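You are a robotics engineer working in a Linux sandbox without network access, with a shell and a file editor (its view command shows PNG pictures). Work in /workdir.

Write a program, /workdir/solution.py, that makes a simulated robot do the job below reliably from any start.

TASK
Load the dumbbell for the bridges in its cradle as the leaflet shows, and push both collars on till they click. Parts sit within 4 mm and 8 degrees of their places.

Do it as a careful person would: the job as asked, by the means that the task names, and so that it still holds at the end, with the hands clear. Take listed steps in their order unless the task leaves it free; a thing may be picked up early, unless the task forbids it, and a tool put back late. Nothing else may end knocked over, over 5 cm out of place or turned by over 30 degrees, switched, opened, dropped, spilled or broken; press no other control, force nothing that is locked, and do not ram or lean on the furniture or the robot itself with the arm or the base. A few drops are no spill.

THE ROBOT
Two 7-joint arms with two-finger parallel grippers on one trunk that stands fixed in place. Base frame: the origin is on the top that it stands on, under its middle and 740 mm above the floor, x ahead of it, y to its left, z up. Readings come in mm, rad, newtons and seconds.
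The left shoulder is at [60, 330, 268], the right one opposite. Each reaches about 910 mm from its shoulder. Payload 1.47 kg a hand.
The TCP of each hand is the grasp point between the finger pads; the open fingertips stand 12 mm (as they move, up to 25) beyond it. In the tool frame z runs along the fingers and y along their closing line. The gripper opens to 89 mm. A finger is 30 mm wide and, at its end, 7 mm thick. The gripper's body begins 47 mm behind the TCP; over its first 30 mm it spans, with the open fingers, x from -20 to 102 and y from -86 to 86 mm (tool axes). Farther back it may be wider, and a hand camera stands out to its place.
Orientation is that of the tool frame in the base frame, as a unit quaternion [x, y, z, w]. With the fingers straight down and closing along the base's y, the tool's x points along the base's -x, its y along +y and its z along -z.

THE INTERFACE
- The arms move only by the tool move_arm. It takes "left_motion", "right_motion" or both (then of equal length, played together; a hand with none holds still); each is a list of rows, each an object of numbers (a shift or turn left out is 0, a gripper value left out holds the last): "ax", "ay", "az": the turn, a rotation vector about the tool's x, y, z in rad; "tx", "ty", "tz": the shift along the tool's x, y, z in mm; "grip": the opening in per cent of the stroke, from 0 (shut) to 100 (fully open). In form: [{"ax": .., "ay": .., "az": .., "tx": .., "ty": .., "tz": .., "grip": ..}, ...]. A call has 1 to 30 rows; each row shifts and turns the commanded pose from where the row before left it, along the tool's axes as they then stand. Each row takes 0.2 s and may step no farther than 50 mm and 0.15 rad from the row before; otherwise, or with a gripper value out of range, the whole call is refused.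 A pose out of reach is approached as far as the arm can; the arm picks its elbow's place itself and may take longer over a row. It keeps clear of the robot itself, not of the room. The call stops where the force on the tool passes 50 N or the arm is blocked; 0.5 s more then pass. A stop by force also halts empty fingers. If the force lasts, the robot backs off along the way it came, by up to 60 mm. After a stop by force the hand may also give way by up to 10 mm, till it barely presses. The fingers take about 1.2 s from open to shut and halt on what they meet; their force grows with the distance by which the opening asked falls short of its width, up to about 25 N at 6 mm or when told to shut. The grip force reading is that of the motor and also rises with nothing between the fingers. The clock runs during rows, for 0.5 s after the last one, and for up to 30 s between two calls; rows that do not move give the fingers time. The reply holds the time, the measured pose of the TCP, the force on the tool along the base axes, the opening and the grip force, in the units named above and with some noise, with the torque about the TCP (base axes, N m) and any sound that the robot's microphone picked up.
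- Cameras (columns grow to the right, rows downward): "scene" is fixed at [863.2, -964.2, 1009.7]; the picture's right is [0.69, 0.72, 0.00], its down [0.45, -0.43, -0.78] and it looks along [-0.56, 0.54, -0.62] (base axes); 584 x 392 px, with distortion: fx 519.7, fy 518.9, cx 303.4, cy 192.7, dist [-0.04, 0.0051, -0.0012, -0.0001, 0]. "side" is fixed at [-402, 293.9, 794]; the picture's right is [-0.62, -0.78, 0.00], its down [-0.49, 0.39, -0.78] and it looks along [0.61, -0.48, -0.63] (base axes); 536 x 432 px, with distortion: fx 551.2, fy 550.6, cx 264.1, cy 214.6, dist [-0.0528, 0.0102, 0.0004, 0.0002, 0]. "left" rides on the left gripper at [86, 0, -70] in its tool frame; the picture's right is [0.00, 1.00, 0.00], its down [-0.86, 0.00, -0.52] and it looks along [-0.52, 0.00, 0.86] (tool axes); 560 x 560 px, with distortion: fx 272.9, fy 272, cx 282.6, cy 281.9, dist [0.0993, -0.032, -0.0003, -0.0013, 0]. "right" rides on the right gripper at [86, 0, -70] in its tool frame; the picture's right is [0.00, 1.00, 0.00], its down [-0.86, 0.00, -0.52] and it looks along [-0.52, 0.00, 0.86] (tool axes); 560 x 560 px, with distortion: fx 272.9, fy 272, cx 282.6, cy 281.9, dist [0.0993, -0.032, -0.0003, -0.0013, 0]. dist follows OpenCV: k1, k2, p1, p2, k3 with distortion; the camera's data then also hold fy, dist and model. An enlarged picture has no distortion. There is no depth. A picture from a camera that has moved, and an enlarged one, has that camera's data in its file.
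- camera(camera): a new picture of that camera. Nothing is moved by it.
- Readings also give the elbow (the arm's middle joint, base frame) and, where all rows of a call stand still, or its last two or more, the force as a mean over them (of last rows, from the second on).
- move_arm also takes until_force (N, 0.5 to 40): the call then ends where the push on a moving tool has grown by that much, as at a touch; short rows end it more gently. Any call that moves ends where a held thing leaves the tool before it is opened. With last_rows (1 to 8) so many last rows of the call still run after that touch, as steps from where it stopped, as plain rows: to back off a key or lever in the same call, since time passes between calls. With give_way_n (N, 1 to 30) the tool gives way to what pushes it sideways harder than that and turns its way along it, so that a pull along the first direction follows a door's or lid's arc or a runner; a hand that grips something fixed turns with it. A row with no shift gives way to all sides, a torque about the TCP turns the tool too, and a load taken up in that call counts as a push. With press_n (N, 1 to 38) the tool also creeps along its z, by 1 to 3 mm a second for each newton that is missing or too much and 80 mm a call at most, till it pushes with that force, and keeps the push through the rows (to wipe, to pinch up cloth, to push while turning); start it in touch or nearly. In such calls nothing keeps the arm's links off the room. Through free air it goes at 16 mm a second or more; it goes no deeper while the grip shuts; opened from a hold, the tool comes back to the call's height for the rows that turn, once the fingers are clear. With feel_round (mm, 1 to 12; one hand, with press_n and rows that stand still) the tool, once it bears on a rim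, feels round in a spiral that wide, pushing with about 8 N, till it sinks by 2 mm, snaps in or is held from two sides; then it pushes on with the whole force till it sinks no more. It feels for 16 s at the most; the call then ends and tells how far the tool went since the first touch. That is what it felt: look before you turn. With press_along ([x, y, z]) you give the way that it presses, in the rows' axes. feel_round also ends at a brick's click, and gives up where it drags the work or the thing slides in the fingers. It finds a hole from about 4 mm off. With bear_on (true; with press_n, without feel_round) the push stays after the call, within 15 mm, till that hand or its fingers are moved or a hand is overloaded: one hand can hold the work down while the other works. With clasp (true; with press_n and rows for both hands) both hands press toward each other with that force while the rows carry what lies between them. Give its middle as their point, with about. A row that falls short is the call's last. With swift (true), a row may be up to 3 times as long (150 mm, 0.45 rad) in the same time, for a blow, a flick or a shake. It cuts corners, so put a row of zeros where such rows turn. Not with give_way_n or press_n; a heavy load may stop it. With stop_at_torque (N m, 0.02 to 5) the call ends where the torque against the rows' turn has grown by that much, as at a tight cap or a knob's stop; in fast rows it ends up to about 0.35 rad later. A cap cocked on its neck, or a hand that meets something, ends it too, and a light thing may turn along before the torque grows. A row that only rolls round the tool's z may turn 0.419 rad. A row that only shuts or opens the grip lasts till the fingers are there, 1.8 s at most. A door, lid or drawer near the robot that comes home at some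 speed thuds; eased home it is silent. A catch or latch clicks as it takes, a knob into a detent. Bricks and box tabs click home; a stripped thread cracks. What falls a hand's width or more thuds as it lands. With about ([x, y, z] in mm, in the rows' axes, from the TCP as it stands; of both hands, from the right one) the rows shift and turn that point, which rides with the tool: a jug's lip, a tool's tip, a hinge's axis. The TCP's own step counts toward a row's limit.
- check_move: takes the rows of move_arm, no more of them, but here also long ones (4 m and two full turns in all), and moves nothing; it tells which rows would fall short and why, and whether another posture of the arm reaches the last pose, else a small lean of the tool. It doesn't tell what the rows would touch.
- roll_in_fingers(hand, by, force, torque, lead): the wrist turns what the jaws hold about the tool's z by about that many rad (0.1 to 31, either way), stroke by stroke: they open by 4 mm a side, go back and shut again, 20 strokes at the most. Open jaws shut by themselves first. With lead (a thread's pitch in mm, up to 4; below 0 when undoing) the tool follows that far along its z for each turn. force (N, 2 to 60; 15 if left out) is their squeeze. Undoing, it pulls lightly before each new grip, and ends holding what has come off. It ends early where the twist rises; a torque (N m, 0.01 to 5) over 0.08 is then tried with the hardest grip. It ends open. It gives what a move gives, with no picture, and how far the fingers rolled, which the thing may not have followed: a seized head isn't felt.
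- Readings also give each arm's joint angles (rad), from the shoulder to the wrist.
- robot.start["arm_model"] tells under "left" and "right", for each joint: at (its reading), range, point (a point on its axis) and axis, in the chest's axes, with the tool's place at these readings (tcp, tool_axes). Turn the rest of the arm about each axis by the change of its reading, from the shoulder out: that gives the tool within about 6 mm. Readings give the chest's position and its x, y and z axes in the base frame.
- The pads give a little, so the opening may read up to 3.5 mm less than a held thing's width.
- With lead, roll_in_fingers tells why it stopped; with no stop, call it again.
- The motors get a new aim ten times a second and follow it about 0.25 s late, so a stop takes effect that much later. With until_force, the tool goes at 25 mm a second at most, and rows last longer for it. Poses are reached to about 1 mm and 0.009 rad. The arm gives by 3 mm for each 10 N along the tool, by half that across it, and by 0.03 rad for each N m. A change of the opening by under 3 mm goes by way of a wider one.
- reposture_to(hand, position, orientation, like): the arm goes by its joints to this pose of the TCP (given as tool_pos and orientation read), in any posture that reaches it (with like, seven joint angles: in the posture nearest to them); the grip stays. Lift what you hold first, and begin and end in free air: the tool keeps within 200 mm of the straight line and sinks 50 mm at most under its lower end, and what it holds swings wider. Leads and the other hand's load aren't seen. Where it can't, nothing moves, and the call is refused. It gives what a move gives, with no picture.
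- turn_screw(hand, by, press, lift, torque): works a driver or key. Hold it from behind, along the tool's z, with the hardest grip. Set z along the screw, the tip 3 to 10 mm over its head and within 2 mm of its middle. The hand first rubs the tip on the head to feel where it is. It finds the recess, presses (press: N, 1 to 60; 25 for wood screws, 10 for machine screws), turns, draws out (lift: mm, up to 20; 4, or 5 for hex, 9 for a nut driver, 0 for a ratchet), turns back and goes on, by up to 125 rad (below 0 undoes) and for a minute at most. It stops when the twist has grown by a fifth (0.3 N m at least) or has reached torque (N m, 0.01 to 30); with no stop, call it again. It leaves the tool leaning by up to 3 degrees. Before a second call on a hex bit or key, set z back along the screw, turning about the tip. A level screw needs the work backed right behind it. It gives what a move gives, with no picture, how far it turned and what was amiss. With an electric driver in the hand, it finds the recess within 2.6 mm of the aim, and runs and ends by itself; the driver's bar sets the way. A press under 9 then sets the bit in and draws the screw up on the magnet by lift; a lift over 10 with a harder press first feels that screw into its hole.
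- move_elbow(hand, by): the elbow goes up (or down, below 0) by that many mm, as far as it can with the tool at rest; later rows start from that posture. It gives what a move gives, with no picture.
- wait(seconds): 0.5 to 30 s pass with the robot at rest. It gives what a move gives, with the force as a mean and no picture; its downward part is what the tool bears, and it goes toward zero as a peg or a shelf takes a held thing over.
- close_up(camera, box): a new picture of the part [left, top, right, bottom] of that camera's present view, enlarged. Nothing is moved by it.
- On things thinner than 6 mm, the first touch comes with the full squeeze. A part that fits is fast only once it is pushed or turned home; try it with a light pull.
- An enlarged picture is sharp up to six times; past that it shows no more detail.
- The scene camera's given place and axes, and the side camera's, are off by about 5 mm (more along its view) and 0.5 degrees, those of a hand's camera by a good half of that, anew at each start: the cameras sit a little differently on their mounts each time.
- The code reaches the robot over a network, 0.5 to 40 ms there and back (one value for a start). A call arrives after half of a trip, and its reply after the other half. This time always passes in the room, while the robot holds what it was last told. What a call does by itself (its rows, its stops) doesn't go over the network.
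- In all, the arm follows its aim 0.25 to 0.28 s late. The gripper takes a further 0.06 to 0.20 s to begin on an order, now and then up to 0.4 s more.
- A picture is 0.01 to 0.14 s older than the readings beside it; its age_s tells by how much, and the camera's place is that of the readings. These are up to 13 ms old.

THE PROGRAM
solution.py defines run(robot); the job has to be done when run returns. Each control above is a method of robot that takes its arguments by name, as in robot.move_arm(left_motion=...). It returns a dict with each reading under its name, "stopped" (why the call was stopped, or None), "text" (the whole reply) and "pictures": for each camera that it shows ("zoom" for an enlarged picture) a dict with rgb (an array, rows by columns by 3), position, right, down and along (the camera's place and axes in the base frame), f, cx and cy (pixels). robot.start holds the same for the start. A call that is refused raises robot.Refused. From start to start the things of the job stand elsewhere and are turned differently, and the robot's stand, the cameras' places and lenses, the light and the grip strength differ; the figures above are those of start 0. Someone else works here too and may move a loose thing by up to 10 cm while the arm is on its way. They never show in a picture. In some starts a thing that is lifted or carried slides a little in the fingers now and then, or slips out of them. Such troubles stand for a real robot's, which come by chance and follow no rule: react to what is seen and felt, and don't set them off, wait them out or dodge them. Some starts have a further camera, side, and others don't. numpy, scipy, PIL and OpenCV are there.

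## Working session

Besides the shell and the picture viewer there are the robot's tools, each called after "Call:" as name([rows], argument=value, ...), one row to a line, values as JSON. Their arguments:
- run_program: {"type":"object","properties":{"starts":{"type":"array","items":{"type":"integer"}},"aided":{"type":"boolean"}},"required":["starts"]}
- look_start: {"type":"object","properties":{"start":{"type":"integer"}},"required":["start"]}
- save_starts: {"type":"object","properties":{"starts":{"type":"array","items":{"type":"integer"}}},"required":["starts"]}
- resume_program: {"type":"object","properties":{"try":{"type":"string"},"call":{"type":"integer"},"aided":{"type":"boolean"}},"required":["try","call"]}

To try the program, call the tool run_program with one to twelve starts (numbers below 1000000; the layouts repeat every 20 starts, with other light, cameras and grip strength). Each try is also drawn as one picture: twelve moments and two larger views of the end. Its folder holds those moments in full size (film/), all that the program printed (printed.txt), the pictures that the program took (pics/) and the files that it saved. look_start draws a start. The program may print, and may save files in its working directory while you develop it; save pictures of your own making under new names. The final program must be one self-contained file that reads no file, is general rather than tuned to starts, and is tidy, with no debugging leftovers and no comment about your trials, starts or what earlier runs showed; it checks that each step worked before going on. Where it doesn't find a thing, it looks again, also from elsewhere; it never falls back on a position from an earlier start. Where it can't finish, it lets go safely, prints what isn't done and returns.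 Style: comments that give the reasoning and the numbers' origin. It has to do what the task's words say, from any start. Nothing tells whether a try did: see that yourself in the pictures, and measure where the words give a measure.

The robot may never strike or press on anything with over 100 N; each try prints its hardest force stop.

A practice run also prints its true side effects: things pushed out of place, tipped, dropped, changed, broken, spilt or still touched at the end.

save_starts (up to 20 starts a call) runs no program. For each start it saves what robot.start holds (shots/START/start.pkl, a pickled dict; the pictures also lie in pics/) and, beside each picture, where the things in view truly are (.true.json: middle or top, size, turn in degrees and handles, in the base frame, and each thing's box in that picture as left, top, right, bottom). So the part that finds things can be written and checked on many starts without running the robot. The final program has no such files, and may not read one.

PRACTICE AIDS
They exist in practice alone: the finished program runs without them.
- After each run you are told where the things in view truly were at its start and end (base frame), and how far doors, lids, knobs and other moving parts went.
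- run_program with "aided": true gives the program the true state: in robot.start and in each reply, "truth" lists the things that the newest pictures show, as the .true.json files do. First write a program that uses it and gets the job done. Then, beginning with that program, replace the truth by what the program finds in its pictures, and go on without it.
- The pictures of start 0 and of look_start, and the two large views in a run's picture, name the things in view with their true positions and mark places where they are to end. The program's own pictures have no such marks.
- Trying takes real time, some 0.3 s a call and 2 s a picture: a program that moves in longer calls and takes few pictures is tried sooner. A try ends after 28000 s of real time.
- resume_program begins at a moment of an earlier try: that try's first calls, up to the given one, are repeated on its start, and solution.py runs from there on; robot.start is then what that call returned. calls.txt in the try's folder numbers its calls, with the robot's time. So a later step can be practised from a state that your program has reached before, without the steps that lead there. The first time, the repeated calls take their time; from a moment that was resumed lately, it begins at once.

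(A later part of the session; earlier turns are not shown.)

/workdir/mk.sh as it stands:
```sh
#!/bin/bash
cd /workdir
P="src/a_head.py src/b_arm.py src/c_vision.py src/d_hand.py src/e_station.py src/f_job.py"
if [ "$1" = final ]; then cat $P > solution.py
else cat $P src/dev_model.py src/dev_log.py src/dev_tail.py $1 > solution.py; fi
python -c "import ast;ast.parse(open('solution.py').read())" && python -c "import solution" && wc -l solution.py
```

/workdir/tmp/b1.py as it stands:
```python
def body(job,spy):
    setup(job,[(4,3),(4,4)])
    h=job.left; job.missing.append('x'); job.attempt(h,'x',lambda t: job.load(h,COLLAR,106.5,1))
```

```bash
cd /workdir && cat src/f_job.py
```

```text
# ----------------------------------------------------------------------------------- the job
# The leaflet's steps 3 to 6, with each part's place along the bar in mm from its middle: the
# plates rest against the flange (it ends at 64) and one another, and the collar's catch follows.

STEPS = [(LARGE, 70.0), (LARGE, 81.0), (SMALL, 91.0), (COLLAR, 106.5)]
TRIES = 10  # standing a fallen part up again takes up to three of them


class Job:
    def __init__(self, robot):
        self.robot = robot
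        self.left, self.right = self.hands = [Hand(robot, "left"), Hand(robot, "right")]
        self.station = None
        self.missing = ["the bar"] + [f"the {hand.name} {part.name} at {home:.0f} mm"
                                      for part, home in STEPS for hand in self.hands]

    def park(self, hand):
        """Over its own rack: clear of the other hand, and with the whole side in view."""
        hand.travel(self.station.place(175, hand.side * 250, 260), self.station.pose(180, 10))

    # ------------------------------------------------------------------ step 1: the cradle

    def find_cradle(self):
        for hand in self.hands:  # the leaflet stands 265 mm high
            hand.line([*hand.p[:2], max(hand.p[2], 380)])
        self.right.travel([300, -480, 330], attitude(180, 10))
        for x, y in ((240, -60), (240, 90), (250, -170), (330, -60)):
            self.left.travel([x, y, 330], attitude(180))
            view = self.left.look()
            p, R = search([view], [darkness(view.rgb)], CRADLE, grid(np.array([x - 70, y, 0]), 100, 240),
                          [turn(Z, yaw) for yaw in (-8, 0, 8)])
            p, R, share = fit([view], CRADLE, darkness, p, R, [8, 8, 0, 0, 0, 5], [6, 3, 2])
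            if share > 0.6:
                break
        else:
            raise Trouble("the cradle was not found")
        pedestals = [hand.linkage.shoulder for hand in self.hands]
        self.station = Station(p, R, pedestals)
        places, turns = zip(*[self.calibrate(hand) for hand in self.hands])
        self.station = Station(np.mean(places, axis=0), between(*turns, 0.5), pedestals)
        for hand in self.hands:
            if self.station.room(hand) < -10:
                raise Trouble(f"the {hand.name} arm's pedestal leaves no room to put plates on the bar")
            self.take_stock(hand)

    def calibrate(self, hand):
        """See the cradle from three sides: that tells its place from the camera's mounting error."""
        station = self.station
        hand.open_to(60)
        for lift in (0, 25):
            views = []
            for yaw, lean, at in ((90, 12, (65, -20, 190)), (180, 5, (45, 0, 170)), (270, 12, (65, 20, 190))):
                hand.travel(station.place(*at) + lift * Z, station.pose(yaw, lean))
                views.append(hand.look(station.place(0, 0, 30), 95))
            p, R, share = fit(views, CRADLE, darkness, station.origin, station.axes, [6, 6, 0, 0, 0, 2],
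                              [9, 6, 4, 2, 1.5, 1.5], mount_doubt=[2, 2, 4, 4, 4, 4])
            if share > 0.7:
                hand.mount = views[0].mount
                self.park(hand)
                return p, R
        raise Trouble(f"the {hand.name} camera does not make out the cradle")

    def take_stock(self, hand):
        """Learn the table's colour in this camera, and what stands in this side's rack."""
        station = self.station
        view = hand.look()
        table = view.pixels(grid(station.place(70, hand.side * 200, 0), 110, 220))
        hand.gain = 140 / np.array([np.nanmedian(view.sample(view.rgb[..., c], table)) for c in range(3)])
        view.rgb *= hand.gain
        # Past x = 190 are the pictures on the leaflet.
        stock = [(part, p) for part in (LARGE, SMALL, COLLAR) for p in part.spots(view, part.height)
                 if 60 < station.local(p)[0] < 190 and 0 < hand.side * station.local(p)[1] < 400]
        if stock:
            station.add_rack(hand.side, stock)

    # --------------------------------------------------------------------- step 2: the bar

    def find_bar(self, hand):
        """Ends over the bar; returns its middle."""
        station = self.station
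        places = grid(station.place(115, 0, BAR_HEIGHT), 80, 150)  # between cradle, leaflet and racks
        for y in (0, 110, -110):
            hand.travel(station.place(115, y, 330), station.pose(180))
            view = hand.look()
            p, R = search([view], [darkness(view.rgb)], HANDLE, places, [turn(Z, yaw) for yaw in range(-90, 90, 6)])
            p, R, share = fit([view], HANDLE, darkness, p, R, [6, 6, 0, 0, 0, 6], [5, 3, 2])
            if share < 0.6:
                continue
            hand.travel(p + 130 * Z, R @ attitude(90))
            seen, R, share = fit([hand.look(p, 140)], HANDLE, darkness, p, R, [6, 6, 0, 0, 0, 6], [5, 3, 2, 1.5])
            enough = 0.65 if station.local(p)[0] > 85 else 0.35  # against the dark cradle one side is lost
            if share < enough or np.linalg.norm(seen - p) > 5:
                raise Again("the bar is no longer where it was")
            hand.line(seen + 110 * Z, R @ attitude(90))
            return seen
        # Slipped into the cradle, the dark handle doesn't show at all; the fingers will tell.
        R = station.pose(90, 10)
        hand.travel(station.on_axis(hand, 0) - 110 * R[:, 2], R)
        return station.on_axis(hand, 0)

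    @staticmethod
    def bar_in_hand(hand, held):
        """The bar's middle in the tool's axes, from where the handle meets the nearer flange.

        The pads fix all but its slide along its length, which is the tool's x.
        """
        corner = held + [56, 0, -BAR_HEIGHT]
        view = hand.look(hand.where(corner), 35)
        line = corner + np.outer(np.arange(-15, 15.1, 0.25), X)
        shade = np.mean([view.sample(darkness(view.rgb), view.pixels(hand.p + (line + y * Y) @ hand.R.T))
                         for y in range(-5, 6)], axis=0)
        # The first step to the light counts, for the flange's far edge glints as well.
        lighter = np.flatnonzero(shade[:-6] - shade[6:] > 0.25)
        if not len(lighter) or np.ptp(shade[:lighter[0] + 1]) > 0.3:
            return None
        return held + line[lighter[0] + 5] - corner

    def seat_bar(self, hand):
        station = self.station
        seat, R = station.on_axis(hand, 0), station.pose(90, 10)  # leaning keeps the wrist off the mast
        over = seat + 42 * Z  # there the flanges pass 8 mm over the horns
        hand.open_to(46)
        p, square = self.find_bar(hand), hand.aim[1]
        # With the TCP 9 mm over the axis, the fingertips stay off the table. Close beside the
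        # cradle, the hand has to lean away from the horns, and to grip higher.
        grips = [(p - height * leant[:, 2], leant) for lean in range(-30, 31, 5)
                 for leant in [square @ turn(X, lean)] for height in (9, 15)]
        at, leant = station.best_grip(hand, grips, 46, square) or (p - 15 * square[:, 2], square)
        hand.line(at - 75 * leant[:, 2], leant)
        for _ in range(4):
            hand.take(at, 30)
            held = self.bar_in_hand(hand, hand.R.T @ (p - hand.p) * [1, 0, 1])
            if held is None:
                raise Again("the handle is not gripped in its middle")
            if np.linalg.norm(hand.where(held) - seat) < PLAY + 1.7:
                return hand.release(42, 110)
            hand.carry(30, hand.aim[0] + (over - p)[2] * Z)
            if p[2] < 40:  # come in square, so that the flanges pass outside the uprights
                hand.carry(30, over + 70 * station.axes[:, 0] - R @ held, R)
            hand.carry(30, over - R @ held, R)
            hand.settle(over, held)
            hand.shift(-52 * Z, step=4, touch=6)
            hand.feel()
            hand.check_hold(30)
            if hand.where(held)[2] < AXIS_HEIGHT + 4:
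                return hand.release(42, 110)
            # Either it has sunk in the fingers, or a flange sits on the horns. A new grip tells which.
            hand.release(46, 20)
            p, at = seat, seat - 9 * R[:, 2]
        raise Again("the bar does not go down into the cradle")

    # ------------------------------------------------------- steps 3 to 6: finding a part

    def find_stray(self, hand, part):
        """The middle and turn of such a part that is neither in stock nor loaded, however it lies."""
        station, tried = self.station, []
        for x, y in ((175, 250), (175, 90), (110, 180), (175, -90), (175, 370)):
            hand.travel(station.place(x, hand.side * y, 260), station.pose(180, 10))
            view = hand.look()
            spots = part.spots(view, 30, station.known(view, part))
            for spot in sorted(spots, key=lambda p: np.linalg.norm(p - station.place(90, hand.side * 190, 30))):
                x, y, _ = station.local(spot)
                if not (-130 < x < 200 and -200 < hand.side * y < 430) or any(
                        np.linalg.norm(spot - other) < 15 for other in tried):
                    continue
                tried.append(spot)
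                views = []
                for yaw in (90, 180, 270):  # two pictures leave open which way a ring tilts
                    R = station.pose(yaw, 10)
                    hand.travel(station.place(np.clip(x, 110, 150), y, 200) + 35 * R[:, 0] * [1, 1, 0], R)
                    views.append(hand.look(spot, part.radius + 55))
                p, R, share = part.locate(views, [station.known(view, part) for view in views], spot)
                if share > 0.45:
                    return p, R
        raise Trouble(f"no {part.name} is to be found on the {hand.name} side")

    def confirm(self, hand, part, p, turned, grip):
        """Look from 75 mm before the grip till the part is where the grip expects it; returns its middle."""
        offset, R = grip[0] - p, grip[1]
        for _ in range(3):
            hand.travel(p + offset - 75 * R[:, 2], R)
            view = hand.look(p, part.radius + 25)
            # One picture tells little of the distance, so the height stays as it is known.
            seen, _, share = fit([view], part.shape, part.shade, p, turned, [8, 8, 0, 0, 0, 3], [9, 5, 3, 1.5, 1.5])
            if share < 0.45:
                break
            if np.linalg.norm(seen - p) < 4:
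                return seen
            p = seen
        raise Again(f"the {part.name} is not where it seemed to be")

    @staticmethod
    def part_in_hand(hand, part, held):
        """The part's middle in the tool's axes, as the camera sees it now: it may have slid."""
        view = hand.look(hand.where(held), part.radius + 26)
        hand.check_hold(part.width)
        p, R = hand.where(held), hand.R @ part.turn
        places = p + grid(8 * Z, 12, 0, 16, step=2) @ hand.R.T
        seen, _ = search([view], [part.patch(view, p)], part.shape, places, [R], solid=False)
        fits = [fit([view], part.shape, part.shade, guess, R, [6, 6, 6, 0, 0, 0], [7, 5, 3, 1.5, 1.5])
                for guess in (p, seen)]
        seen, _, share = max(fits, key=lambda found: found[2])
        if share < 0.45 and not part.across:  # a plate that is square in the fingers fits by 0.65 or more
            raise Again("it is askew in the fingers")
        # Slides go downward. The fingers hide some of it, and the room behind it may be of its
        # colour, so a rise or a small change is more likely an error of the fit.
        if share < 0.45 or seen[2] > p[2] - 2:
            return held
        held = hand.R.T @ (seen - hand.p) * [1, 0, 1]
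        if part.depth(held) < 0.6 * part.depth(part.held):
            raise Again("it slid down to the fingertips")
        return held

    # ------------------------------------------------------- steps 3 to 6: loading a part

    def usual(self, hand, part, lean):
        """The tool's turn with the part held square to the bar; a collar's puts the camera outboard."""
        return self.station.pose(180 + 90 * hand.side if part is COLLAR else 180, lean)

    def pick(self, hand, part, p, turned):
        """Grip a standing or leaning part; returns its middle in the tool's axes, or None if there's no way."""
        grips = [(p - R @ part.turn.T @ part.held, R @ part.turn.T) for R in straddles(turned[:, 1])]
        opening, lean = (56, 6) if part is COLLAR else (30, 12)
        grip = self.station.best_grip(hand, grips, opening, self.usual(hand, part, lean), carried=True)
        if grip is None:
            return None
        hand.open_to(opening)
        p = self.confirm(hand, part, p, turned, grip)
        hand.take(p - grip[1] @ part.held, part.width)
        return hand.R.T @ (p - hand.p) * [1, 0, 1]

    def bring(self, hand, part, held):
        """Carry the part to before the sleeve's end, from the front; returns how it is held, and the turn."""
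        station = self.station
        # A collar's fingers stand out past its face, and the rear one has to pass the sleeve's end:
        # so a collar comes in on a slant. A plate has to keep off the rack's end instead.
        before = TIP + PLAY + (17 if part.across else part.half + 5)
        R = self.usual(hand, part, 15 if part.across else 12)
        front = station.place(115, hand.side * (before + (16 if part.across else 2)), AXIS_HEIGHT)
        points = np.r_[gripper(part.width), held + part.shape[0][::3] @ part.turn]
        lifted, (stage, R) = station.low_way(points, hand.aim, (front - R @ held, R))
        hand.carry(part.width, *lifted)
        gripped, held = held, self.part_in_hand(hand, part, held)
        sunk = (hand.R @ (gripped - held))[2]
        if sunk:
            hand.carry(part.width, hand.aim[0] + sunk * Z)
        hand.carry(part.width, stage + sunk * Z, R)
        # From here on, the place to put it back is the open table below.
        hand.trail = [(front + (part.radius - AXIS_HEIGHT) * Z - R @ held, R)]
        held = self.part_in_hand(hand, part, held)
        hand.carry(part.width, front - R @ held)
        R = self.usual(hand, part, self.lean(hand, part))
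        hand.carry(part.width, station.on_axis(hand, before) - R @ held, R)
        return held, R

    def lean(self, hand, part):
        """At the sleeve the wrist leans forward, off the mast and, where that is near, off the pedestal."""
        tight = self.station.room(hand) < 35
        if part is COLLAR:
            return 43 if tight else 25
        return 32 if tight else 18

    def thread(self, hand, part, held, R, stop):
        """Slide the held part on till its middle is at stop; returns how far out it is then."""
        station, outward = self.station, self.station.outward(hand)
        start = TIP + PLAY + part.half + 3.5
        aside = np.zeros(3)
        for attempt in range(9):
            held = self.part_in_hand(hand, part, held)
            before = station.on_axis(hand, start) + aside
            hand.line(before - R @ held, R, step=6)
            hand.settle(before, held)
            rest = hand.feel()
            for _ in range(4):  # the bevels give knocks that end a row, though nothing is in the way
                arrived = hand.shift((stop - station.along(hand, held)) * outward, step=3, touch=10)
                push = hand.feel() - rest
                hand.check_hold(part.width)
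                if arrived or push @ outward > 5:
                    break
            if arrived or station.along(hand, held) < TIP - PLAY - part.half - 3:
                return station.along(hand, held)
            hand.shift((start - station.along(hand, held)) * outward, step=4)
            across = push - (push @ outward) * outward
            if np.linalg.norm(across) > 2:  # on a bevel, which pushes it toward the middle
                aside = aside + 1.5 * unit(across)
            else:  # flat on the face: try round about
                aside = station.axes @ turn(Y, 135 * attempt) @ [0, 0, 3 + attempt / 3]
        raise Again(f"the {part.name} does not go on the sleeve")

    def push_home(self, hand, part, now, home):
        """Push with a finger on either side of the sleeve, so that the part cannot cock and jam."""
        station, outward = self.station, self.station.outward(hand)
        R = self.usual(hand, COLLAR, self.lean(hand, COLLAR))
        reach = part.half + 15.4  # from the part's middle to the TCP: half a finger's width
        start = station.on_axis(hand, now + reach + 7) - 14 * R[:, 2]
        hand.travel(start - 85 * R[:, 2], R)
        hand.open_to(32)
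        hand.reach_in(start)

        def gap():
            return station.along(hand, 0 * Z) - reach - home

        missed = hand.shift(-(gap() + PLAY + 4) * outward, step=2.5, touch=7)
        # Where a plate stays out, the bar is off centre; that slides back at 10 to 16 N. The arm gives
        # some 5 mm under such a push, hence the small steps. A collar's catch takes at under 5 N.
        for _ in range(12):
            if missed or (hand.clicked if part is COLLAR else gap() < 0.9) or hand.force @ outward > 24:
                break
            hand.shift(-1.2 * outward)
        short = gap()
        hand.shift(8 * outward, step=4)
        hand.shift(-90 * R[:, 2], step=15)
        if missed and short < -PLAY - 2:
            raise Again(f"the {part.name} is not on the sleeve")
        if short > PLAY + 1 or part is COLLAR and not hand.clicked:
            raise Again(f"the {part.name} is not home")

    def load(self, hand, part, home, tries):
        station = self.station
        stock = [item for item in station.stock if item[0] is part and hand.side * station.local(item[1])[1] > 0]
        if stock and not tries:
            item = min(stock, key=lambda item: abs(station.local(item[1])[1]))
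            station.stock = [other for other in station.stock if other is not item]
            p, turned = item[1], station.axes
        else:
            p, turned = self.find_stray(hand, part)
        x, y, z = station.local(p)
        now = hand.side * y
        if math.hypot(x, z - AXIS_HEIGHT) > 6 or not 0 < now < TIP + PLAY + part.half / 2:
            held = self.pick(hand, part, p, turned)
            if held is None:
                self.rescue(hand, part, p, turned)
                raise Again(f"the {part.name} first had to be moved to where it can be gripped")
            held, R = self.bring(hand, part, held)
            hand.clicked = False
            # The inner finger and its opening take 20 mm beside a plate, and 9 beside a collar.
            now = self.thread(hand, part, held, R, home + (9.5 if part is COLLAR else 20))
            hand.release(part.width + 8, 60)
        self.push_home(hand, part, now, home)
        station.loaded.append((part, station.on_axis(hand, home)))

    def collar_seen(self, hand):
        """How far out its collar sits, seen edge-on from above; None if it isn't made out."""
        station = self.station
        p = station.on_axis(hand, STEPS[-1][1])
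        R = self.usual(hand, LARGE, self.lean(hand, LARGE))
        hand.travel(p - 110 * R[:, 2], R)
        seen, _, share = fit([hand.look(p, 50)], COLLAR.shape, COLLAR.shade, p, station.axes,
                             [2, 8, 2, 0, 0, 0], [9, 5, 3, 1.5])
        self.park(hand)
        return hand.side * station.local(seen)[1] if share > 0.4 else None

    def look_over(self):
        """The bar can slide, so it is the distance between the collars that tells whether both hold."""
        home = STEPS[-1][1]
        for _ in range(3):
            seen = [self.collar_seen(hand) for hand in self.hands]
            if None in seen:
                return print("Both collars were felt home, but the last look does not make them out.")
            if sum(seen) < 2 * home + 6:  # a catch leaves its collar about 1.5 mm of play
                return
            hand = self.hands[np.argmax(seen)]
            hand.clicked = False
            self.push_home(hand, COLLAR, max(seen), home)
            self.park(hand)
        raise Trouble("a collar does not stay home")

    # ----------------------------------- a part that slipped out, and fell over or rolled away

    def rescue(self, hand, part, p, turned):
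        """Bring it to stand in the open, or at least nearer to that, by the first way that there is room for."""
        side, stray = hand.side, (part, p, turned)
        if self.pull_out(hand, side, *stray) or self.turn_up(hand, *stray) or self.drag(hand, side, *stray):
            return
        # Near its own pedestal an arm is folded too tightly, but the other one is not.
        helper = self.other(hand)
        self.make_way(hand)
        try:
            helper.travel(self.station.place(130, self.station.local(p)[1], 220), self.station.pose(180, 10))
            if not (self.pull_out(helper, side, *stray) or self.drag(helper, side, *stray)):
                raise Trouble(f"the {part.name} is where the fingers have no room")
        finally:
            helper.let_go()
            self.park(helper)

    def other(self, hand):
        return self.right if hand is self.left else self.left

    def make_way(self, hand):
        hand.travel(self.station.place(175, hand.side * 380, 300), self.station.pose(180, 10))

    def grip_stray(self, hand, part, p, turned, grip, width):
        """Returns the part's middle in the tool's axes."""
        hand.open_to(width + 10)
        seen = self.confirm(hand, part, p, turned, grip)
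        hand.take(grip[0] + seen - p, width)
        return hand.R.T @ (seen - hand.p) * [1, 0, 1]

    @staticmethod
    def set_down(hand, width, p):
        """Stand what it holds on the table, which that is to meet with the TCP at about p."""
        hand.carry(width, p + 16 * Z)
        hand.shift(-28 * Z, step=3, touch=3)
        hand.check_hold(width)
        hand.open_to(width + 6)
        hand.feel()  # between the fingers it comes to rest
        hand.release(width + 10, 40)
        hand.rise()

    def pull_out(self, hand, side, part, p, turned):
        """Pinch 12 mm of the rim of a part that stands in a tight spot, and stand it in the open, if there's room."""
        station, width, inside = self.station, 2 * part.half, part.radius - 12
        grips = [(p - R @ [inside * math.sin(angle), 0, inside * math.cos(angle) + fingertip(width)], R)
                 for R in straddles(turned[:, 1]) for angle in np.radians([-30, -15, 0, 15, 30])]
        R = station.pose(180, 12)
        grip = station.best_grip(hand, grips, width + 10, R, carried=True)
        if grip is None:
            return False
        held = self.grip_stray(hand, part, p, turned, grip, width)
        end = station.place(110, side * 130, part.radius) - R @ held
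        for pose in station.low_way(np.r_[gripper(width), held + part.shape[0][::3]], hand.aim, (end, R)):
            hand.carry(width, *pose)
        self.set_down(hand, width, end)
        return True

    def turn_up(self, hand, part, p, turned):
        """Take it across its rim, turn it by a right angle and stand it on the table, if there's room.

        The camera must not come within 60 degrees of pointing down, so the hand begins with the
        wrist leant 25 degrees toward the camera, and ends leant 65 degrees away from it.
        """
        if part is LARGE:  # it is wider than the jaws open
            return False
        station, width = self.station, 2 * part.radius
        level = align(Z, turned[:, 1] * np.sign(turned[2, 1]))
        corner = np.array([15, 0, fingertip(width)])  # the fingers' lowest; it goes 1.5 mm over the support
        grips = []
        for yaw in range(0, 360, 15):
            flat = level @ attitude(yaw)
            R = flat @ turn(Y, -25)
            grips.append((p + flat @ [3, 0, part.half - 1.5] - R @ corner, R))
        flat = station.pose(180 + 90 * hand.side)
        grip = station.best_grip(hand, grips, width + 10, flat @ turn(Y, -25))
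        if grip is None:
            return False
        held = self.grip_stray(hand, part, p, turned, grip, width)
        hand.carry(width, hand.aim[0] + (130 - p[2]) * Z)
        self.make_way(self.other(hand))  # the wrist will lean into its side
        spot, R = station.place(120, hand.side * 110, part.radius), flat @ turn(Y, 65)
        hand.travel(spot + 70 * Z - R @ held, R)
        self.set_down(hand, width, spot - R @ held)
        hand.travel(spot + 200 * Z, station.pose(180, 10))
        return True

    def drag(self, hand, side, part, p, turned):
        """With a corner of the fingers in its hole, slide it to before the rack's inner end, if there's room."""
        station = self.station
        if side not in station.rack_ends or abs(turned[2, 1]) < 0.75:  # the hole may tilt by 41 degrees
            return False
        x, end = station.rack_ends[side]
        x0, y0, _ = station.local(p) * [1, side, 1]
        gap = part.radius + 8
        if x0 < x - 50 and y0 > end - gap:  # from behind the rack it has to go round the corner
            way = [(x - 50 - gap, end), (x - 50 - 0.7 * gap, end - 0.7 * gap), (x - 50, end - gap)]
        else:
            way = [(across, np.clip(y0, gap - end, end - gap)) for across in (x0, x)]
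        way.append((x, end - (gap + 6 if part is LARGE else 90)))  # to turn one up takes room for the camera
        way = [station.place(across, side * out, p[2]) for across, out in way]
        # So spread, the corner wedges in the hole 4 mm over the table: it goes 7 or 5 mm deep.
        opening, grips = 11 if part is SMALL else 8, []
        hole = p + (part.half - 4.5) * turned[:, 1] * np.sign(turned[2, 1])
        for yaw in range(0, 360, 10):
            for lean in (40, -25):
                R = attitude(yaw) @ turn(Y, lean)
                grips.append((hole - R @ [-15 * np.sign(lean), 0, fingertip(opening)], R))
        grip = station.best_grip(hand, grips, opening, station.pose(180), [q - p for q in way])
        if grip is None:
            return False
        hand.open_to(opening)
        hand.travel(grip[0] - 75 * grip[1][:, 2], grip[1])
        hand.reach_in(grip[0])
        hand.shift(-8 * Z, step=2, touch=3)
        for q in way:
            to = np.r_[(q + grip[0] - p)[:2], hand.aim[0][2]]
            if np.linalg.norm(to - hand.aim[0]) > 5:
                hand.line(to, step=3, press=4)
        hand.rise()
        if part is LARGE and side == hand.side:
            self.tip_up(hand, part, way[-1])
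        return True

    def tip_up(self, hand, part, p):
        """Press the flat plate against the rack's end, and swing its near edge up till it stands there."""
        outward = self.station.outward(hand)
        R = self.station.pose(180 - 90 * hand.side)
        opening = 30  # two fingers apart keep it from rolling aside
        start = np.r_[(p - (part.radius + 15 + 12) * outward)[:2], fingertip(opening) + 2]
        hand.open_to(opening)
        hand.travel(start + 110 * Z, R)
        hand.reach_in(start)
        hand.settle(start)
        if hand.shift(45 * outward, step=3, touch=10):
            raise Again(f"the {part.name} is not at the rack")
        # The arc round the far edge is 5 mm too tight: the arm's give makes that a push of 12 N,
        # and its friction lifts the edge. The plate's thickness keeps the arc 7 mm off the wall.
        span = part.radius + math.sqrt(part.radius ** 2 - (opening / 2) ** 2)
        foot = hand.aim[0] + span * outward
        for angle in np.radians([0, 10, 20, 30, 45, 60, 75, 90]):
            hand.line(foot - ((span - 5) * math.cos(angle) + 7 * math.sin(angle)) * outward
                      + (span - 5) * math.sin(angle) * Z, step=4)
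        hand.rise()  # the fingers end on its top: drawn back, they would pull it over

    # ------------------------------------------------------------------------- the whole

    def attempt(self, hand, name, action):
        for tries in range(TRIES):
            try:
                action(tries)
            except (Again, self.robot.Refused) as why:
                print(f"{name}: {why}")
                hand.let_go()
            else:
                self.missing.remove(name)
                return self.park(hand)
        raise Trouble(f"{TRIES} attempts at {name} failed")

    def do(self):
        self.find_cradle()
        self.attempt(self.left, "the bar", lambda tries: self.seat_bar(self.left))
        self.station.add_bar()
        hands = list(self.hands)
        for part, home in STEPS:
            for hand in hands:
                self.attempt(hand, f"the {hand.name} {part.name} at {home:.0f} mm",
                             lambda tries: self.load(hand, part, home, tries))
            hands.reverse()
        self.look_over()


def run(robot):
    job = Job(robot)
    try:
        job.do()
        print("The dumbbell is loaded, and both collars clicked.")
    except Exception as why:  # whatever the reason, the hands must end empty and clear
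        print(f"Stopped: {why}. Not in place: {', '.join(job.missing) or 'a collar'}.")
        for hand in job.hands:
            hand.let_go()
```

```bash
cd /workdir && cat src/a_head.py src/b_arm.py src/d_hand.py src/e_station.py
```

```text
"""Load the dumbbell in its cradle as the leaflet shows.

The hand cameras find the cradle, the bar and the parts, by fitting their shapes to the pictures.
The left hand seats the bar. Then the hands take turns, so that the bar stays in balance, and each
loads its side: two large plates, a small one and the collar. Every part is looked at in the
fingers, threaded on by feel and pushed home. One that slips out is looked for and picked up again.
Lengths are in mm; p is a place and R a turn (its columns are the axes), in the base frame.
"""
import math
import re

import cv2
import numpy as np
from scipy import ndimage
from scipy.optimize import least_squares
from scipy.spatial.transform import Rotation

X, Y, Z = np.eye(3)


class Trouble(Exception):
    """The job cannot go on; the message says why."""


    """This attempt failed, but a new one may work."""


def unit(vector):
    return vector / np.linalg.norm(vector)


def turn(axis, degrees):
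    return Rotation.from_rotvec(np.asarray(axis) * math.radians(degrees)).as_matrix()


def rotvec(matrix):
    return Rotation.from_matrix(matrix).as_rotvec()


def align(old, new):
    """The least turn that brings one direction to another."""
    return Rotation.from_rotvec(unit(np.cross(old, new) + 1e-12)
                                * math.atan2(np.linalg.norm(np.cross(old, new)), old @ new)).as_matrix()


def between(R0, R1, part):
    return R0 @ Rotation.from_rotvec(part * rotvec(R0.T @ R1)).as_matrix()


def attitude(yaw, lean=0.0):
    """Tool axes with the fingers down, turned by yaw and with the wrist leant forward (degrees).

    At yaw 0 and 180 the fingers close along y, at 90 and 270 along x. The camera stands out to
    -x, -y, +x and +y at yaw 0, 90, 180 and 270.
    """
    return turn(Y, lean) @ turn(Z, yaw) @ np.diag([-1.0, 1.0, -1.0])


# ---------------------------------------------------------------------------------- the arms

class Linkage:
    """An arm's joints, after robot.start["arm_model"]."""

    def __init__(self, model, chest):
        self.at = np.array(model["at"])
        self.low, self.high = np.array(model["range"]).T
        self.low[5] = 0  # the wrist stays bent one way: through straight, it would turn over
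        self.points = np.array(model["point"]) + chest
        self.axes = np.array(model["axis"]) / np.linalg.norm(model["axis"], axis=1)[:, None]
        self.tcp = np.array(model["tcp"]) + chest
        self.tool = np.array(model["tool_axes"]).T
        self.shoulder = self.points[0]

    def forward(self, q):
        """The TCP, the tool's axes, and how far to the left the elbow's housing stands."""
        turns = Rotation.from_rotvec(self.axes * (q - self.at)[:, None]).as_matrix()
        R, t = np.eye(3), np.zeros(3)
        for i, (point, step) in enumerate(zip(self.points, turns)):
            if i == 3:  # the housing's middle lies 85 mm out along the elbow's axis
                elbow = (R @ point + t)[1] + 85 * max((R @ self.axes[i])[1], 0.0)
            t = t + R @ (point - step @ point)
            R = R @ step
        return R @ self.tcp + t, R @ self.tool, elbow

    def posture(self, p, R):
        """Joint angles for a pose, and the mm by which they miss it.

        Left to itself, the folded left arm swings its elbow out to the wall beside the table. So
        the spare joint is spent on keeping the elbow inside the shoulder's line (y = 330), as
        far as that leaves each joint 0.25 rad of travel and the arm roughly upright.
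        """
        def misfit(q):
            at, axes, elbow = self.forward(q)
            cramped = np.maximum(0.25 - np.minimum(q - self.low, self.high - q), 0)
            return np.r_[at - p, 200 * rotvec(axes.T @ R), 0.012 * max(elbow - 330, 0),
                         5 * cramped, 0.8 * q[2], 0.5 * q[4]]

        # From the arm folded with the hand down. The last joint spans almost a full turn: try its thirds.
        fits = [least_squares(misfit, [0, 0, 0, 2.3, 0, 1.2, roll], bounds=(self.low, self.high), max_nfev=60)
                for roll in (-2.0, 0.0, 2.0)]
        best = min(fits, key=lambda found: found.cost)
        return best.x, np.linalg.norm(best.fun[:6])

    def passes(self, poses):
        """Whether rows can follow these poses: the elbow off the wall, the wrist bent, no roll the long way."""
        angles, misses = zip(*[self.posture(*pose) for pose in poses])
        return (max(misses) < 1 and np.ptp(angles, axis=0)[6] < 3
                and all(self.forward(q)[2] < 420 and q[5] > 0.35 for q in angles))


class Arm:
    """One arm with its gripper. Poses are in the base frame."""

    def __init__(self, robot, name):
        self.robot, self.name = robot, name
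        self.side = 1 if name == "left" else -1
        self.linkage = Linkage(robot.start["arm_model"][name], robot.start["chest position"])
        self.clicked = False
        self.note(robot.start)
        self.aim = self.p, self.R  # rows count from the commanded pose, so that is tracked

    def note(self, reply):
        name = self.name
        self.p = np.array(reply[name + "_tool_pos"], float)
        self.R = Rotation.from_quat(reply[name + "_orientation"]).as_matrix()
        self.q = np.array(reply[name + "_joint angles"], float)
        self.force = np.array(reply[name + "_ft_force"], float)
        self.moment = np.array(reply[name + "_moment"], float)
        self.width = reply[name + "_width"]
        self.stopped, self.text = reply["stopped"], reply["text"]
        for sound in re.findall(r"\b(snap|pop)\b", self.text):  # a catch that takes, or lets go
            self.clicked = sound == "snap"
        return reply

    def play(self, rows, **options):
        return self.note(self.robot.move_arm(**{self.name + "_motion": rows}, **options))

    def line(self, p, R=None, step=20.0, touch=None, press=None):
        """Go straight, step mm a row; returns whether it got there.

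        With touch it goes only till the push grows by so many N; with press it bears down so hard.
        """
        p0, R0 = self.aim
        p, R = np.array(p, float), R0 if R is None else R
        way, swing = p - p0, rotvec(R0.T @ R)
        n = max(1, math.ceil(np.linalg.norm(way) / step), math.ceil(np.linalg.norm(swing) / 0.07))
        rows = [dict(zip(("tx", "ty", "tz", "ax", "ay", "az"),
                         (np.r_[between(R0, R, i / n).T @ way, swing] / n).tolist())) for i in range(n)]
        options = {"until_force": touch} if touch else {}
        if press:
            options = {"press_n": press, "press_along": (-R0[2]).tolist()}
        short = False
        for i in range(0, n, 30):
            self.play(rows[i:i + 30], **options)
            short = short or "short by" in self.text
            if self.stopped and "on the row's line" in self.stopped and not short:
                part = (self.p - p0) @ way / max(way @ way, 1e-9)
                self.aim = p0 + part * way, between(R0, R, np.clip(part, 0, 1))
                return False
            if self.stopped:
                break
        if short or press or self.stopped:  # the robot then counts on from where it is
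            self.aim = self.p, self.R
            return not self.stopped and np.linalg.norm(p - self.p) < 3
        self.aim = p, R
        return True

    def shift(self, by, **options):
        return self.line(self.aim[0] + by, **options)

    def settle(self, p, point=np.zeros(3), within=0.8):
        """Bring a point of the tool (tool axes) to p: a move ends a mm or two off, readings don't."""
        for _ in range(3):
            miss = p - (self.p + self.R @ point)
            if np.linalg.norm(miss) < within or np.linalg.norm(miss) > 8:
                break
            self.shift(0.6 * miss)
        return np.linalg.norm(p - (self.p + self.R @ point))

    def travel(self, p, R):
        """Go through free air by the joints, in legs short enough to stay near the straight line."""
        p0, R0 = self.aim
        p = np.array(p, float)
        q0, q1 = self.q, self.linkage.posture(p, R)[0]
        n = max(1, math.ceil(np.linalg.norm(p - p0) / 150), math.ceil(np.abs(q1 - q0)[:6].max() / 0.6))
        for i in range(1, n + 1):
            # The joints' way round decides how the hand rolls (the short way may be out of range),
            # but the fingers keep pointing between their first and last direction.
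            axes = self.linkage.forward(q0 + (q1 - q0) * i / n)[1]
            axes = R if i == n else align(axes[:, 2], (n - i) * R0[:, 2] + i * R[:, 2]) @ axes
            at = p0 + (p - p0) * i / n
            like = q1 if i == n else self.linkage.posture(at, axes)[0]
            quaternion = Rotation.from_matrix(axes).as_quat()
            try:
                self.note(self.robot.reposture_to(hand=self.name, position=at.tolist(),
                                                  orientation=quaternion.tolist(), like=like.tolist()))
                self.aim = at, Rotation.from_quat(quaternion).as_matrix()
            except self.robot.Refused:
                # Rows are no way out: to get there, the arm would swing its elbow wherever it likes.
                if i < n:
                    continue
                raise Again("the arm cannot get there") from None
            if self.stopped:
                self.aim = self.p, self.R
                raise Again(f"the arm was stopped on its way: {self.stopped}")

    def open_to(self, mm):
        self.play([{"grip": min(100.0, mm / 0.89)}])

    def feel(self):
        """The mean force on the tool at rest; a single reading has 0.5 N of noise."""
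        self.note(self.robot.wait(seconds=0.8))
        return self.force



class Part:
    """A ring that goes on the bar. Its own y is its axis.

    height is that of its middle when it stands in the rack; held is where its middle is to lie in
    the tool's axes, with the fingers on its faces or across its rim.
    """

    def __init__(self, name, colour, radius, half, bevel, height, held, across):
        self.name, self.colour, self.radius, self.half, self.height = name, colour, radius, half, height
        self.held, self.across = np.array(held, float), across
        self.width = 2 * (radius if across else half)
        self.turn = turn(Z, 90 if across else 0)  # its own axes in the tool's
        self.shape = [disc(radius, half, bevel)]
        self.shade = blueness if colour == "blue" else redness

    def mask(self, rgb):
        """Its colour, in a picture where the table is a grey of 140.

        There the wooden racks reach a redness of 0.2, orange lies at 0.3 to 0.55 and red beyond;
        glints on steel reach a blueness of 0.45, and the blue plates lie above 0.65.
        """
        red, blue = redness(rgb), blueness(rgb)
        if self.colour == "blue":
            return blue > 0.55
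        is_red = (red > 0.5) & (red > -0.72 * blue)
        if self.colour == "red":
            return is_red
        return (red > 0.27) & (blue < -0.55) & ~ndimage.binary_dilation(is_red, iterations=3)

    def spots(self, view, z, hidden=False):
        """The middles of the patches of its colour and of about its size, taken to be at height z."""
        mask = ndimage.binary_closing(self.mask(view.rgb) & ~np.asarray(hidden), iterations=2)
        labels = ndimage.label(mask)[0]
        found = []
        for i, (rows, columns) in enumerate(ndimage.find_objects(labels), 1):
            p = view.at_height([(columns.start + columns.stop - 1) / 2, (rows.start + rows.stop - 1) / 2], z)
            area = (labels[rows, columns] == i).sum() / view.scale(p) ** 2
            if area > 1.5 * self.radius * self.half:  # edge-on it covers 4 x radius x half
                found.append(p)
        return found

    def patch(self, view, near):
        """Its colour as a shade for a search, blurred by 2 mm to bridge the search's steps."""
        return ndimage.gaussian_filter(0.5 * self.mask(view.rgb), 2 * view.scale(near))

    def locate(self, views, hidden, near):
        """Its pose, however it stands or lies within 30 mm of near, and the share of outline that fits."""
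        shades = [np.where(known, np.nan, self.patch(view, near)) for view, known in zip(views, hidden)]
        turns = [turn(Z, yaw) @ turn(X, 90 - tilt)  # about 16 degrees apart
                 for tilt, count, span in ((0, 1, 360), (20, 8, 360), (40, 15, 360), (58, 20, 360),
                                           (74, 22, 360), (90, 12, 180))
                 for yaw in np.arange(count) * span / count]
        p = np.r_[near[:2], 35]
        for half, step in ((30, 6), (9, 3)):
            p, R = search(views, shades, self.shape, grid(p, half, half, half, step), turns, solid=False)
        p, R, share = fit(views, self.shape, self.shade, p, R, [5, 5, 5, 10, 10, 10], [7, 5, 3, 2, 1.5, 1.5])
        sunk = min((p + self.shape[0] @ R.T)[:, 2].min(), 0)  # nothing lies lower than the table
        return p - sunk * Z, R, share

    def depth(self, held):
        """How far the fingertips reach onto it: past a plate's rim, or past a collar's widest."""
        return fingertip(self.width) - held[2] + (0 if self.across else self.radius)


# A plate is held by its faces, so high that the fingertips (25 mm past the TCP) pass 5 mm clear of
# the sleeve. A collar is held across its rim, as deep as the rack's top lets the fingertips go.
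LARGE = Part("large plate", "blue", 48, 5.5, 1.8, height=53, held=(9, 0, 43), across=False)
SMALL = Part("small plate", "orange", 38, 4.5, 1.0, height=43, held=(9, 0, 43), across=False)
COLLAR = Part("collar", "red", 22, 10, 2.3, height=37, held=(0, 0, 12.5), across=True)


class Hand(Arm):
    """An arm with the camera on its gripper."""

    def __init__(self, robot, name):
        super().__init__(robot, name)
        self.mount, self.gain = np.zeros(6), 1.0
        self.lens = View(robot.start["pictures"][name], self.mount)
        self.lens_pose = self.p, self.R
        self.trail = []  # the poses by which what it holds came from its place
        self.tried = []  # the grips chosen since it last got hold of something

    def look(self, point=None, radius=0.0):
        """A picture taken at rest: the whole view, or radius mm round a point."""
        self.feel()
        size = min(self.lens.rgb.shape[:2])
        middle, half = np.full(2, size / 2), size / 2
        if point is not None:
            p, R = self.lens_pose
            point = p + R @ self.R.T @ (point - self.p)  # where the first picture would show it
            half = np.clip(abs(radius * self.lens.scale(point)), size / 12, size / 2)
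            middle = np.clip(self.lens.pixels(point), half, size - half)
        box = [int(v) for v in (*(middle - half), *(middle + half))]
        return View(self.robot.close_up(camera=self.name, box=box)["pictures"]["zoom"], self.mount, self.gain)

    def where(self, point):
        return self.p + self.R @ point

    def has_tried(self, p, R):
        """Whether it has failed with a grip within 15 mm and 20 degrees of this one."""
        return any(np.linalg.norm(p - at) < 15 and np.linalg.norm(rotvec(axes.T @ R)) < 0.35
                   for at, axes in self.tried)

    def holds(self, width):
        """The pads give, so the opening reads up to 3.5 mm under the width that it holds."""
        return width - 4.5 < self.width < width + 2

    def check_hold(self, width):
        if not self.holds(width):
            self.trail = []
            raise Again("it slipped out of the fingers")

    def reach_in(self, p, back=40):
        """Come along the fingers to p, the last part gently."""
        forward = self.aim[1][:, 2]
        self.line(p - back * forward)
        self.settle(p - back * forward)
        if not self.shift(back * forward, step=6, touch=8) and (p - self.p) @ forward > 4:
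            raise Again("the fingers met something on their way in")

    def take(self, p, width):
        """Bring the TCP to p and close on a thing that wide."""
        self.reach_in(p)
        self.trail = [(self.p, self.aim[1])]
        self.open_to(0)
        if not self.holds(width):
            self.trail = []
            raise Again("the fingers did not close on it")
        self.tried = []

    def carry(self, width, p, R=None):
        arrived = self.line(p, R, step=5, touch=20)  # well over the weight that comes on in lifting
        self.check_hold(width)
        if not arrived and np.linalg.norm(p - self.p) > 10:
            raise Again("the way was blocked")
        self.trail.append((self.p, self.aim[1]))

    def release(self, opening, back):
        self.trail = []
        self.open_to(opening)
        self.shift(-back * self.R[:, 2], step=15)

    def rise(self):
        """Up from the table, the longer part by the joints: in rows the elbow would swing out."""
        self.shift(30 * Z, step=6)
        self.travel([*self.aim[0][:2], 190], self.aim[1])

    def let_go(self):
        """Put back what it holds by the way that it came, and get clear."""
        for p, R in reversed(self.trail):
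            if self.line(self.aim[0] + p - self.p, R, step=5, touch=8):
                self.settle(p)
        self.release(self.width + 10, 90 if self.p[2] < 180 else 0)


# ------------------------------------------------------------------------------- the station

TIP = 131.0  # the sleeves end this far from the bar's middle
PLAY = 2.3  # the flanges stand this far outside the cradle's uprights, so the bar can slide
AXIS_HEIGHT = 61.5  # the notches' floor and the handle's radius
BAR_HEIGHT = 20.5  # of its axis when it lies on its flanges
PEDESTAL = 80.0  # at the bar's height an arm's pedestal is solid this far out (felt; it looks slimmer)


def fingertip(opening):
    """How far the fingertips stand beyond the TCP: 25 mm when shut, 12 when open."""
    return 25 - 13 * (min(opening, 89) / 89) ** 1.7


def gripper(opening):
    """Points on the fingers, the body, the camera and the wrist, in the tool's axes."""
    tip, half = fingertip(opening), opening / 2
    points = []
    for back in np.linspace(0, tip + 47, 9):  # a finger is 7 mm thick at its end, and grows
        thick = np.interp(back, [0, 25, 70], [7, 14, 42])
        points += [(x, side * (half + t), tip - back) for x in (-15, 0, 15) for side in (1, -1)
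                   for t in (0, thick / 2, thick)]
    points += [(x, y, z) for x in (-20, 20) for y in np.linspace(-1, 1, 11) * (42 + half) for z in (-47, -77)]
    points += [(x, y, z) for x, z in ((45, -47), (75, -47), (102, -47), (117, -70), (110, -100))
               for y in (-25, -8, 8, 25)]
    points += [(x, y, z) for x, y in circle(48, 12) for z in range(-100, -281, -30)]
    return np.array(points, float)


def straddles(axis):
    """Tool axes with the fingers on the faces of a standing ring, leant in its plane; none if it lies."""
    if abs(axis[2]) > 0.85:  # it leans by more than 58 degrees
        return []
    down = unit(axis[2] * axis - Z)
    return [np.c_[np.cross(y, z), y, z] for lean in range(-48, 49, 3)
            for y in (axis, -axis) for z in [turn(axis, lean) @ down]]


def sweep(points, poses):
    """Where points of the tool pass in straight moves through these poses, after the first."""
    return np.concatenate([p0 + part * (p1 - p0) + points @ between(R0, R1, part).T
                           for (p0, R0), (p1, R1) in zip(poses, poses[1:])
                           for part in np.linspace(0, 1, 13)[1:]])


class Station:
    """The cradle's frame (x toward the leaflet, y along the bar), and what stands round it."""

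    def __init__(self, origin, axes, pedestals):
        self.origin, self.axes, self.pedestals = origin, axes, pedestals
        self.stock, self.loaded = [], []  # (part, its middle): in the racks, and on the bar
        self.rack_ends = {}  # for each side, the x of the rack's middle and how far out it begins
        mast = self.local(np.zeros(3))  # the robot's own, at the base frame's origin
        self.boxes = [((-50, -56, 0), (50, 56, 10)), ((-28, -53, 0), (28, 53, 75)),  # the cradle, screws and all
                      (mast + (-48, -48, 0), mast + (48, 48, 65)),  # the mast's foot, bracket and pole
                      (mast + (-110, -26, 65), mast + (79, 26, 116)), (mast + (-30, -30, 0), mast + (30, 30, 999))]

    def place(self, x, y, z):
        return self.origin + self.axes @ [x, y, z]

    def local(self, p):
        return (p - self.origin) @ self.axes

    def on_axis(self, hand, along):
        return self.place(0, hand.side * along, AXIS_HEIGHT)

    def along(self, hand, point):
        """How far out along the bar a point of the tool is, on that hand's side."""
        return hand.side * self.local(hand.where(point))[1]

    def outward(self, hand):
        return hand.side * self.axes[:, 1]

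    def pose(self, yaw, lean=0.0):
        return self.axes @ attitude(yaw, lean)

    def room(self, hand):
        """The gap between that arm's pedestal and a large plate held just before the sleeve's end."""
        rim = self.on_axis(hand, TIP + 2 * LARGE.half) - LARGE.radius * self.axes[:, 0]
        return np.linalg.norm((rim - hand.linkage.shoulder)[:2]) - PEDESTAL

    def add_bar(self):
        self.boxes += [((-21, -66, 41), (21, 66, 82)), ((-13, -TIP - PLAY, 49), (13, TIP + PLAY, 74))]

    def add_rack(self, side, stock):
        """A rack is 100 mm wide and 24 high, and ends 21 mm past its first and last slot."""
        self.stock += stock
        x, y, _ = self.local(np.array([p for _, p in stock])).T
        self.boxes.append(((np.median(x) - 52, y.min() - 23, 0), (np.median(x) + 52, y.max() + 23, 24)))
        self.rack_ends[side] = np.median(x), np.abs(y).min() - 21

    def clearance(self, points):
        """How far the points stay from everything there, in mm; below 0 if one is inside."""
        local = self.local(points)
        x, y, z = local.T
        # The leaflet's foot is 185 mm or more before the cradle; it leans back by 36 degrees.
        gaps = [z, np.maximum.reduce([0.81 * (185 + 0.725 * z - x), np.abs(y) - 245, z - 268])]
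        gaps += [np.maximum(low - local, local - high).max(axis=1) for low, high in self.boxes]
        for part, middle in self.stock + self.loaded:
            x, y, z = (local - self.local(middle)).T
            gaps.append(np.maximum(np.hypot(x, z) - part.radius, np.abs(y) - part.half) - 2)
        for pedestal in self.pedestals:  # higher up it is a column, 65 mm with the robot's own margin
            gaps.append(np.linalg.norm(points - [*pedestal[:2], AXIS_HEIGHT], axis=1) - PEDESTAL)
            gaps.append(np.linalg.norm((points - pedestal)[:, :2], axis=1) - 65)
        return np.min(gaps)

    def known(self, view, part):
        """The pixels of such parts whose places are known."""
        covers = [view.cover(part.shape, p, self.axes, 4) for other, p in self.stock + self.loaded if other is part]
        return np.any(covers + [np.zeros(view.rgb.shape[:2], bool)], axis=0)

    def best_grip(self, hand, grips, opening, usual, onward=(), carried=False):
        """Of these TCP poses, the untried one nearest to the usual turn that has room; None if none has.

        onward are shifts from the grip, for which there must be room too. What is to be carried
        goes on in rows, to the usual turn over the open table.
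        """
        def poses(p, R):
            return [(p + shift, R) for shift in (-80 * R[:, 2], 0, *onward)]

        def cost(p, R):
            room = self.clearance(sweep(gripper(opening), poses(p, R)))
            # With its wrist (250 mm behind the TCP) within 205 mm of the pedestal's axis, the arm
            # folds into itself; and the last joint's travel ends where the camera points back.
            cramped = 205 - np.linalg.norm((p - 250 * R[:, 2] - hand.linkage.shoulder)[:2])
            if room < -2 or cramped > 15 or min(R[0, 0], between(R, usual, 0.5)[0, 0]) < -0.5:
                return np.inf
            return math.degrees(np.linalg.norm(rotvec(usual.T @ R))) + 5 * max(cramped, 0) + 12 * max(2 - room, 0)

        costs = np.array([np.inf if hand.has_tried(*grip) else cost(*grip) for grip in grips])
        ranked = [grips[i] for i in np.argsort(costs)[:12] if np.isfinite(costs[i])]
        after = [(self.place(115, hand.side * 150, 110), usual)] if carried else []
        for grip in ranked:
            if hand.linkage.passes(poses(*grip) + after):
                hand.tried.append(grip)
                return grip
        return None

    def low_way(self, points, start, end):
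        """The lowest way from one pose to over another that leaves these points of the tool 14 mm of room.

        What slips out on a low way does not fall far.
        """
        (p0, R0), (p1, R1) = start, end
        ways = [[(p0 + rise * up / up[2], R0), (np.r_[p1[:2], max(p0[2] + rise, p1[2])], R1)]
                for rise in range(16, 161, 4) for up in (Z, -R0[:, 2])]
        touching = min(self.clearance(p0 + points @ R0.T), 0)  # a thing at rest touches its support
        return max(ways, key=lambda way: min(self.clearance(sweep(points, way)), 14)
                   + min(self.clearance(sweep(points, [start, way[0]])) - touching + 1, 0))
```

```bash
cd /workdir && python res.py 058_start509 tmp/b1.py; ls runs | tail -15; sed -n 335,365p runs/057_start509/calls.txt | cut -c1-200
```

```text
1354 solution.py
[124.8984352531646, -49.78506788873906, 0.0]
056_start474
057_start500
057_start501
057_start502
057_start503
057_start504
057_start505
057_start506
057_start507
057_start508
057_start509
058_start504
058_start505
058_start509
059_start509
335 515.2 s move_arm
336 516.5 s wait
337 516.5 s close_up
338 517.4 s move_arm
339 522.5 s move_arm
340 523.8 s wait
341 523.8 s close_up
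342 524.7 s move_arm
343 525.4 s move_arm
344 526.1 s move_arm
345 527.4 s wait
346 529.4 s move_arm
347 530.7 s wait
348 531.8 s move_arm
349 533.5 s move_arm
350 535.7 s reposture_to
351 537.4 s reposture_to
352 538.7 s wait
353 538.7 s close_up
354 541.0 s reposture_to
355 542.3 s wait
356 542.3 s close_up
357 544.9 s reposture_to
358 546.1 s wait
359 546.1 s close_up
360 548.6 s reposture_to
361 550.0 s wait
362 550.0 s close_up
363 555.2 s move_arm
364 556.5 s move_arm
365 557.2 s move_arm
```

Call:
resume_program(try="057_start509", call=349, aided=true)

```text
start 509: the program ran to its end; ended at 732 s after 122 calls; force stops 0; side effects: none; picture: runs/060_start509/film.png
truly, at the start (base frame, mm): dumbbell bar middle [236.0, -44.0, 20.0], turned 176.0 degrees; large weight plate middle [248.0, 136.0, 53.0], turned 180.0 degrees; large weight plate middle [248.0, 182.0, 53.0], turned -180.0 degrees; small weight plate middle [247.0, 228.0, 43.0], turned 180.0 degrees; large weight plate middle [248.0, -236.0, 53.0], turned 180.0 degrees; large weight plate middle [248.0, -282.0, 53.0], turned 180.0 degrees; small weight plate middle [243.0, -328.0, 43.0], turned 0.0 degrees; lock collar middle [243.0, 274.0, 37.0], turned 180.0 degrees; lock collar middle [243.0, -374.0, 37.0], turned 0.0 degrees; leaflet middle [413.0, -34.0, 133.0], turned -91.0 degrees; leaflet middle [671.0, -50.0, 133.0], turned 90.0 degrees
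truly, at the end (base frame, mm): dumbbell bar middle [124.0, -49.0, 62.0], turned 180.0 degrees; large weight plate middle [124.0, 21.0, 60.0], turned 180.0 degrees; large weight plate middle [124.0, 32.0, 60.0], turned 180.0 degrees; small weight plate middle [124.0, 42.0, 60.0], turned 180.0 degrees; large weight plate middle [124.0, -120.0, 60.0], turned 180.0 degrees; large weight plate middle [124.0, -131.0, 60.0], turned 180.0 degrees; small weight plate middle [124.0, -141.0, 61.0], turned 180.0 degrees; lock collar middle [104.0, 136.0, 10.0], turned 91.0 degrees; lock collar middle [124.0, -157.0, 62.0], turned 180.0 degrees; leaflet middle [413.0, -34.0, 133.0], turned -91.0 degrees
x: the arm cannot get there
x: the fingers met something on their way in
x: the arm cannot get there
x: the fingers met something on their way in
Not done: Trouble('the collar is where the fingers have no room')
calls 119 maxW 379
```

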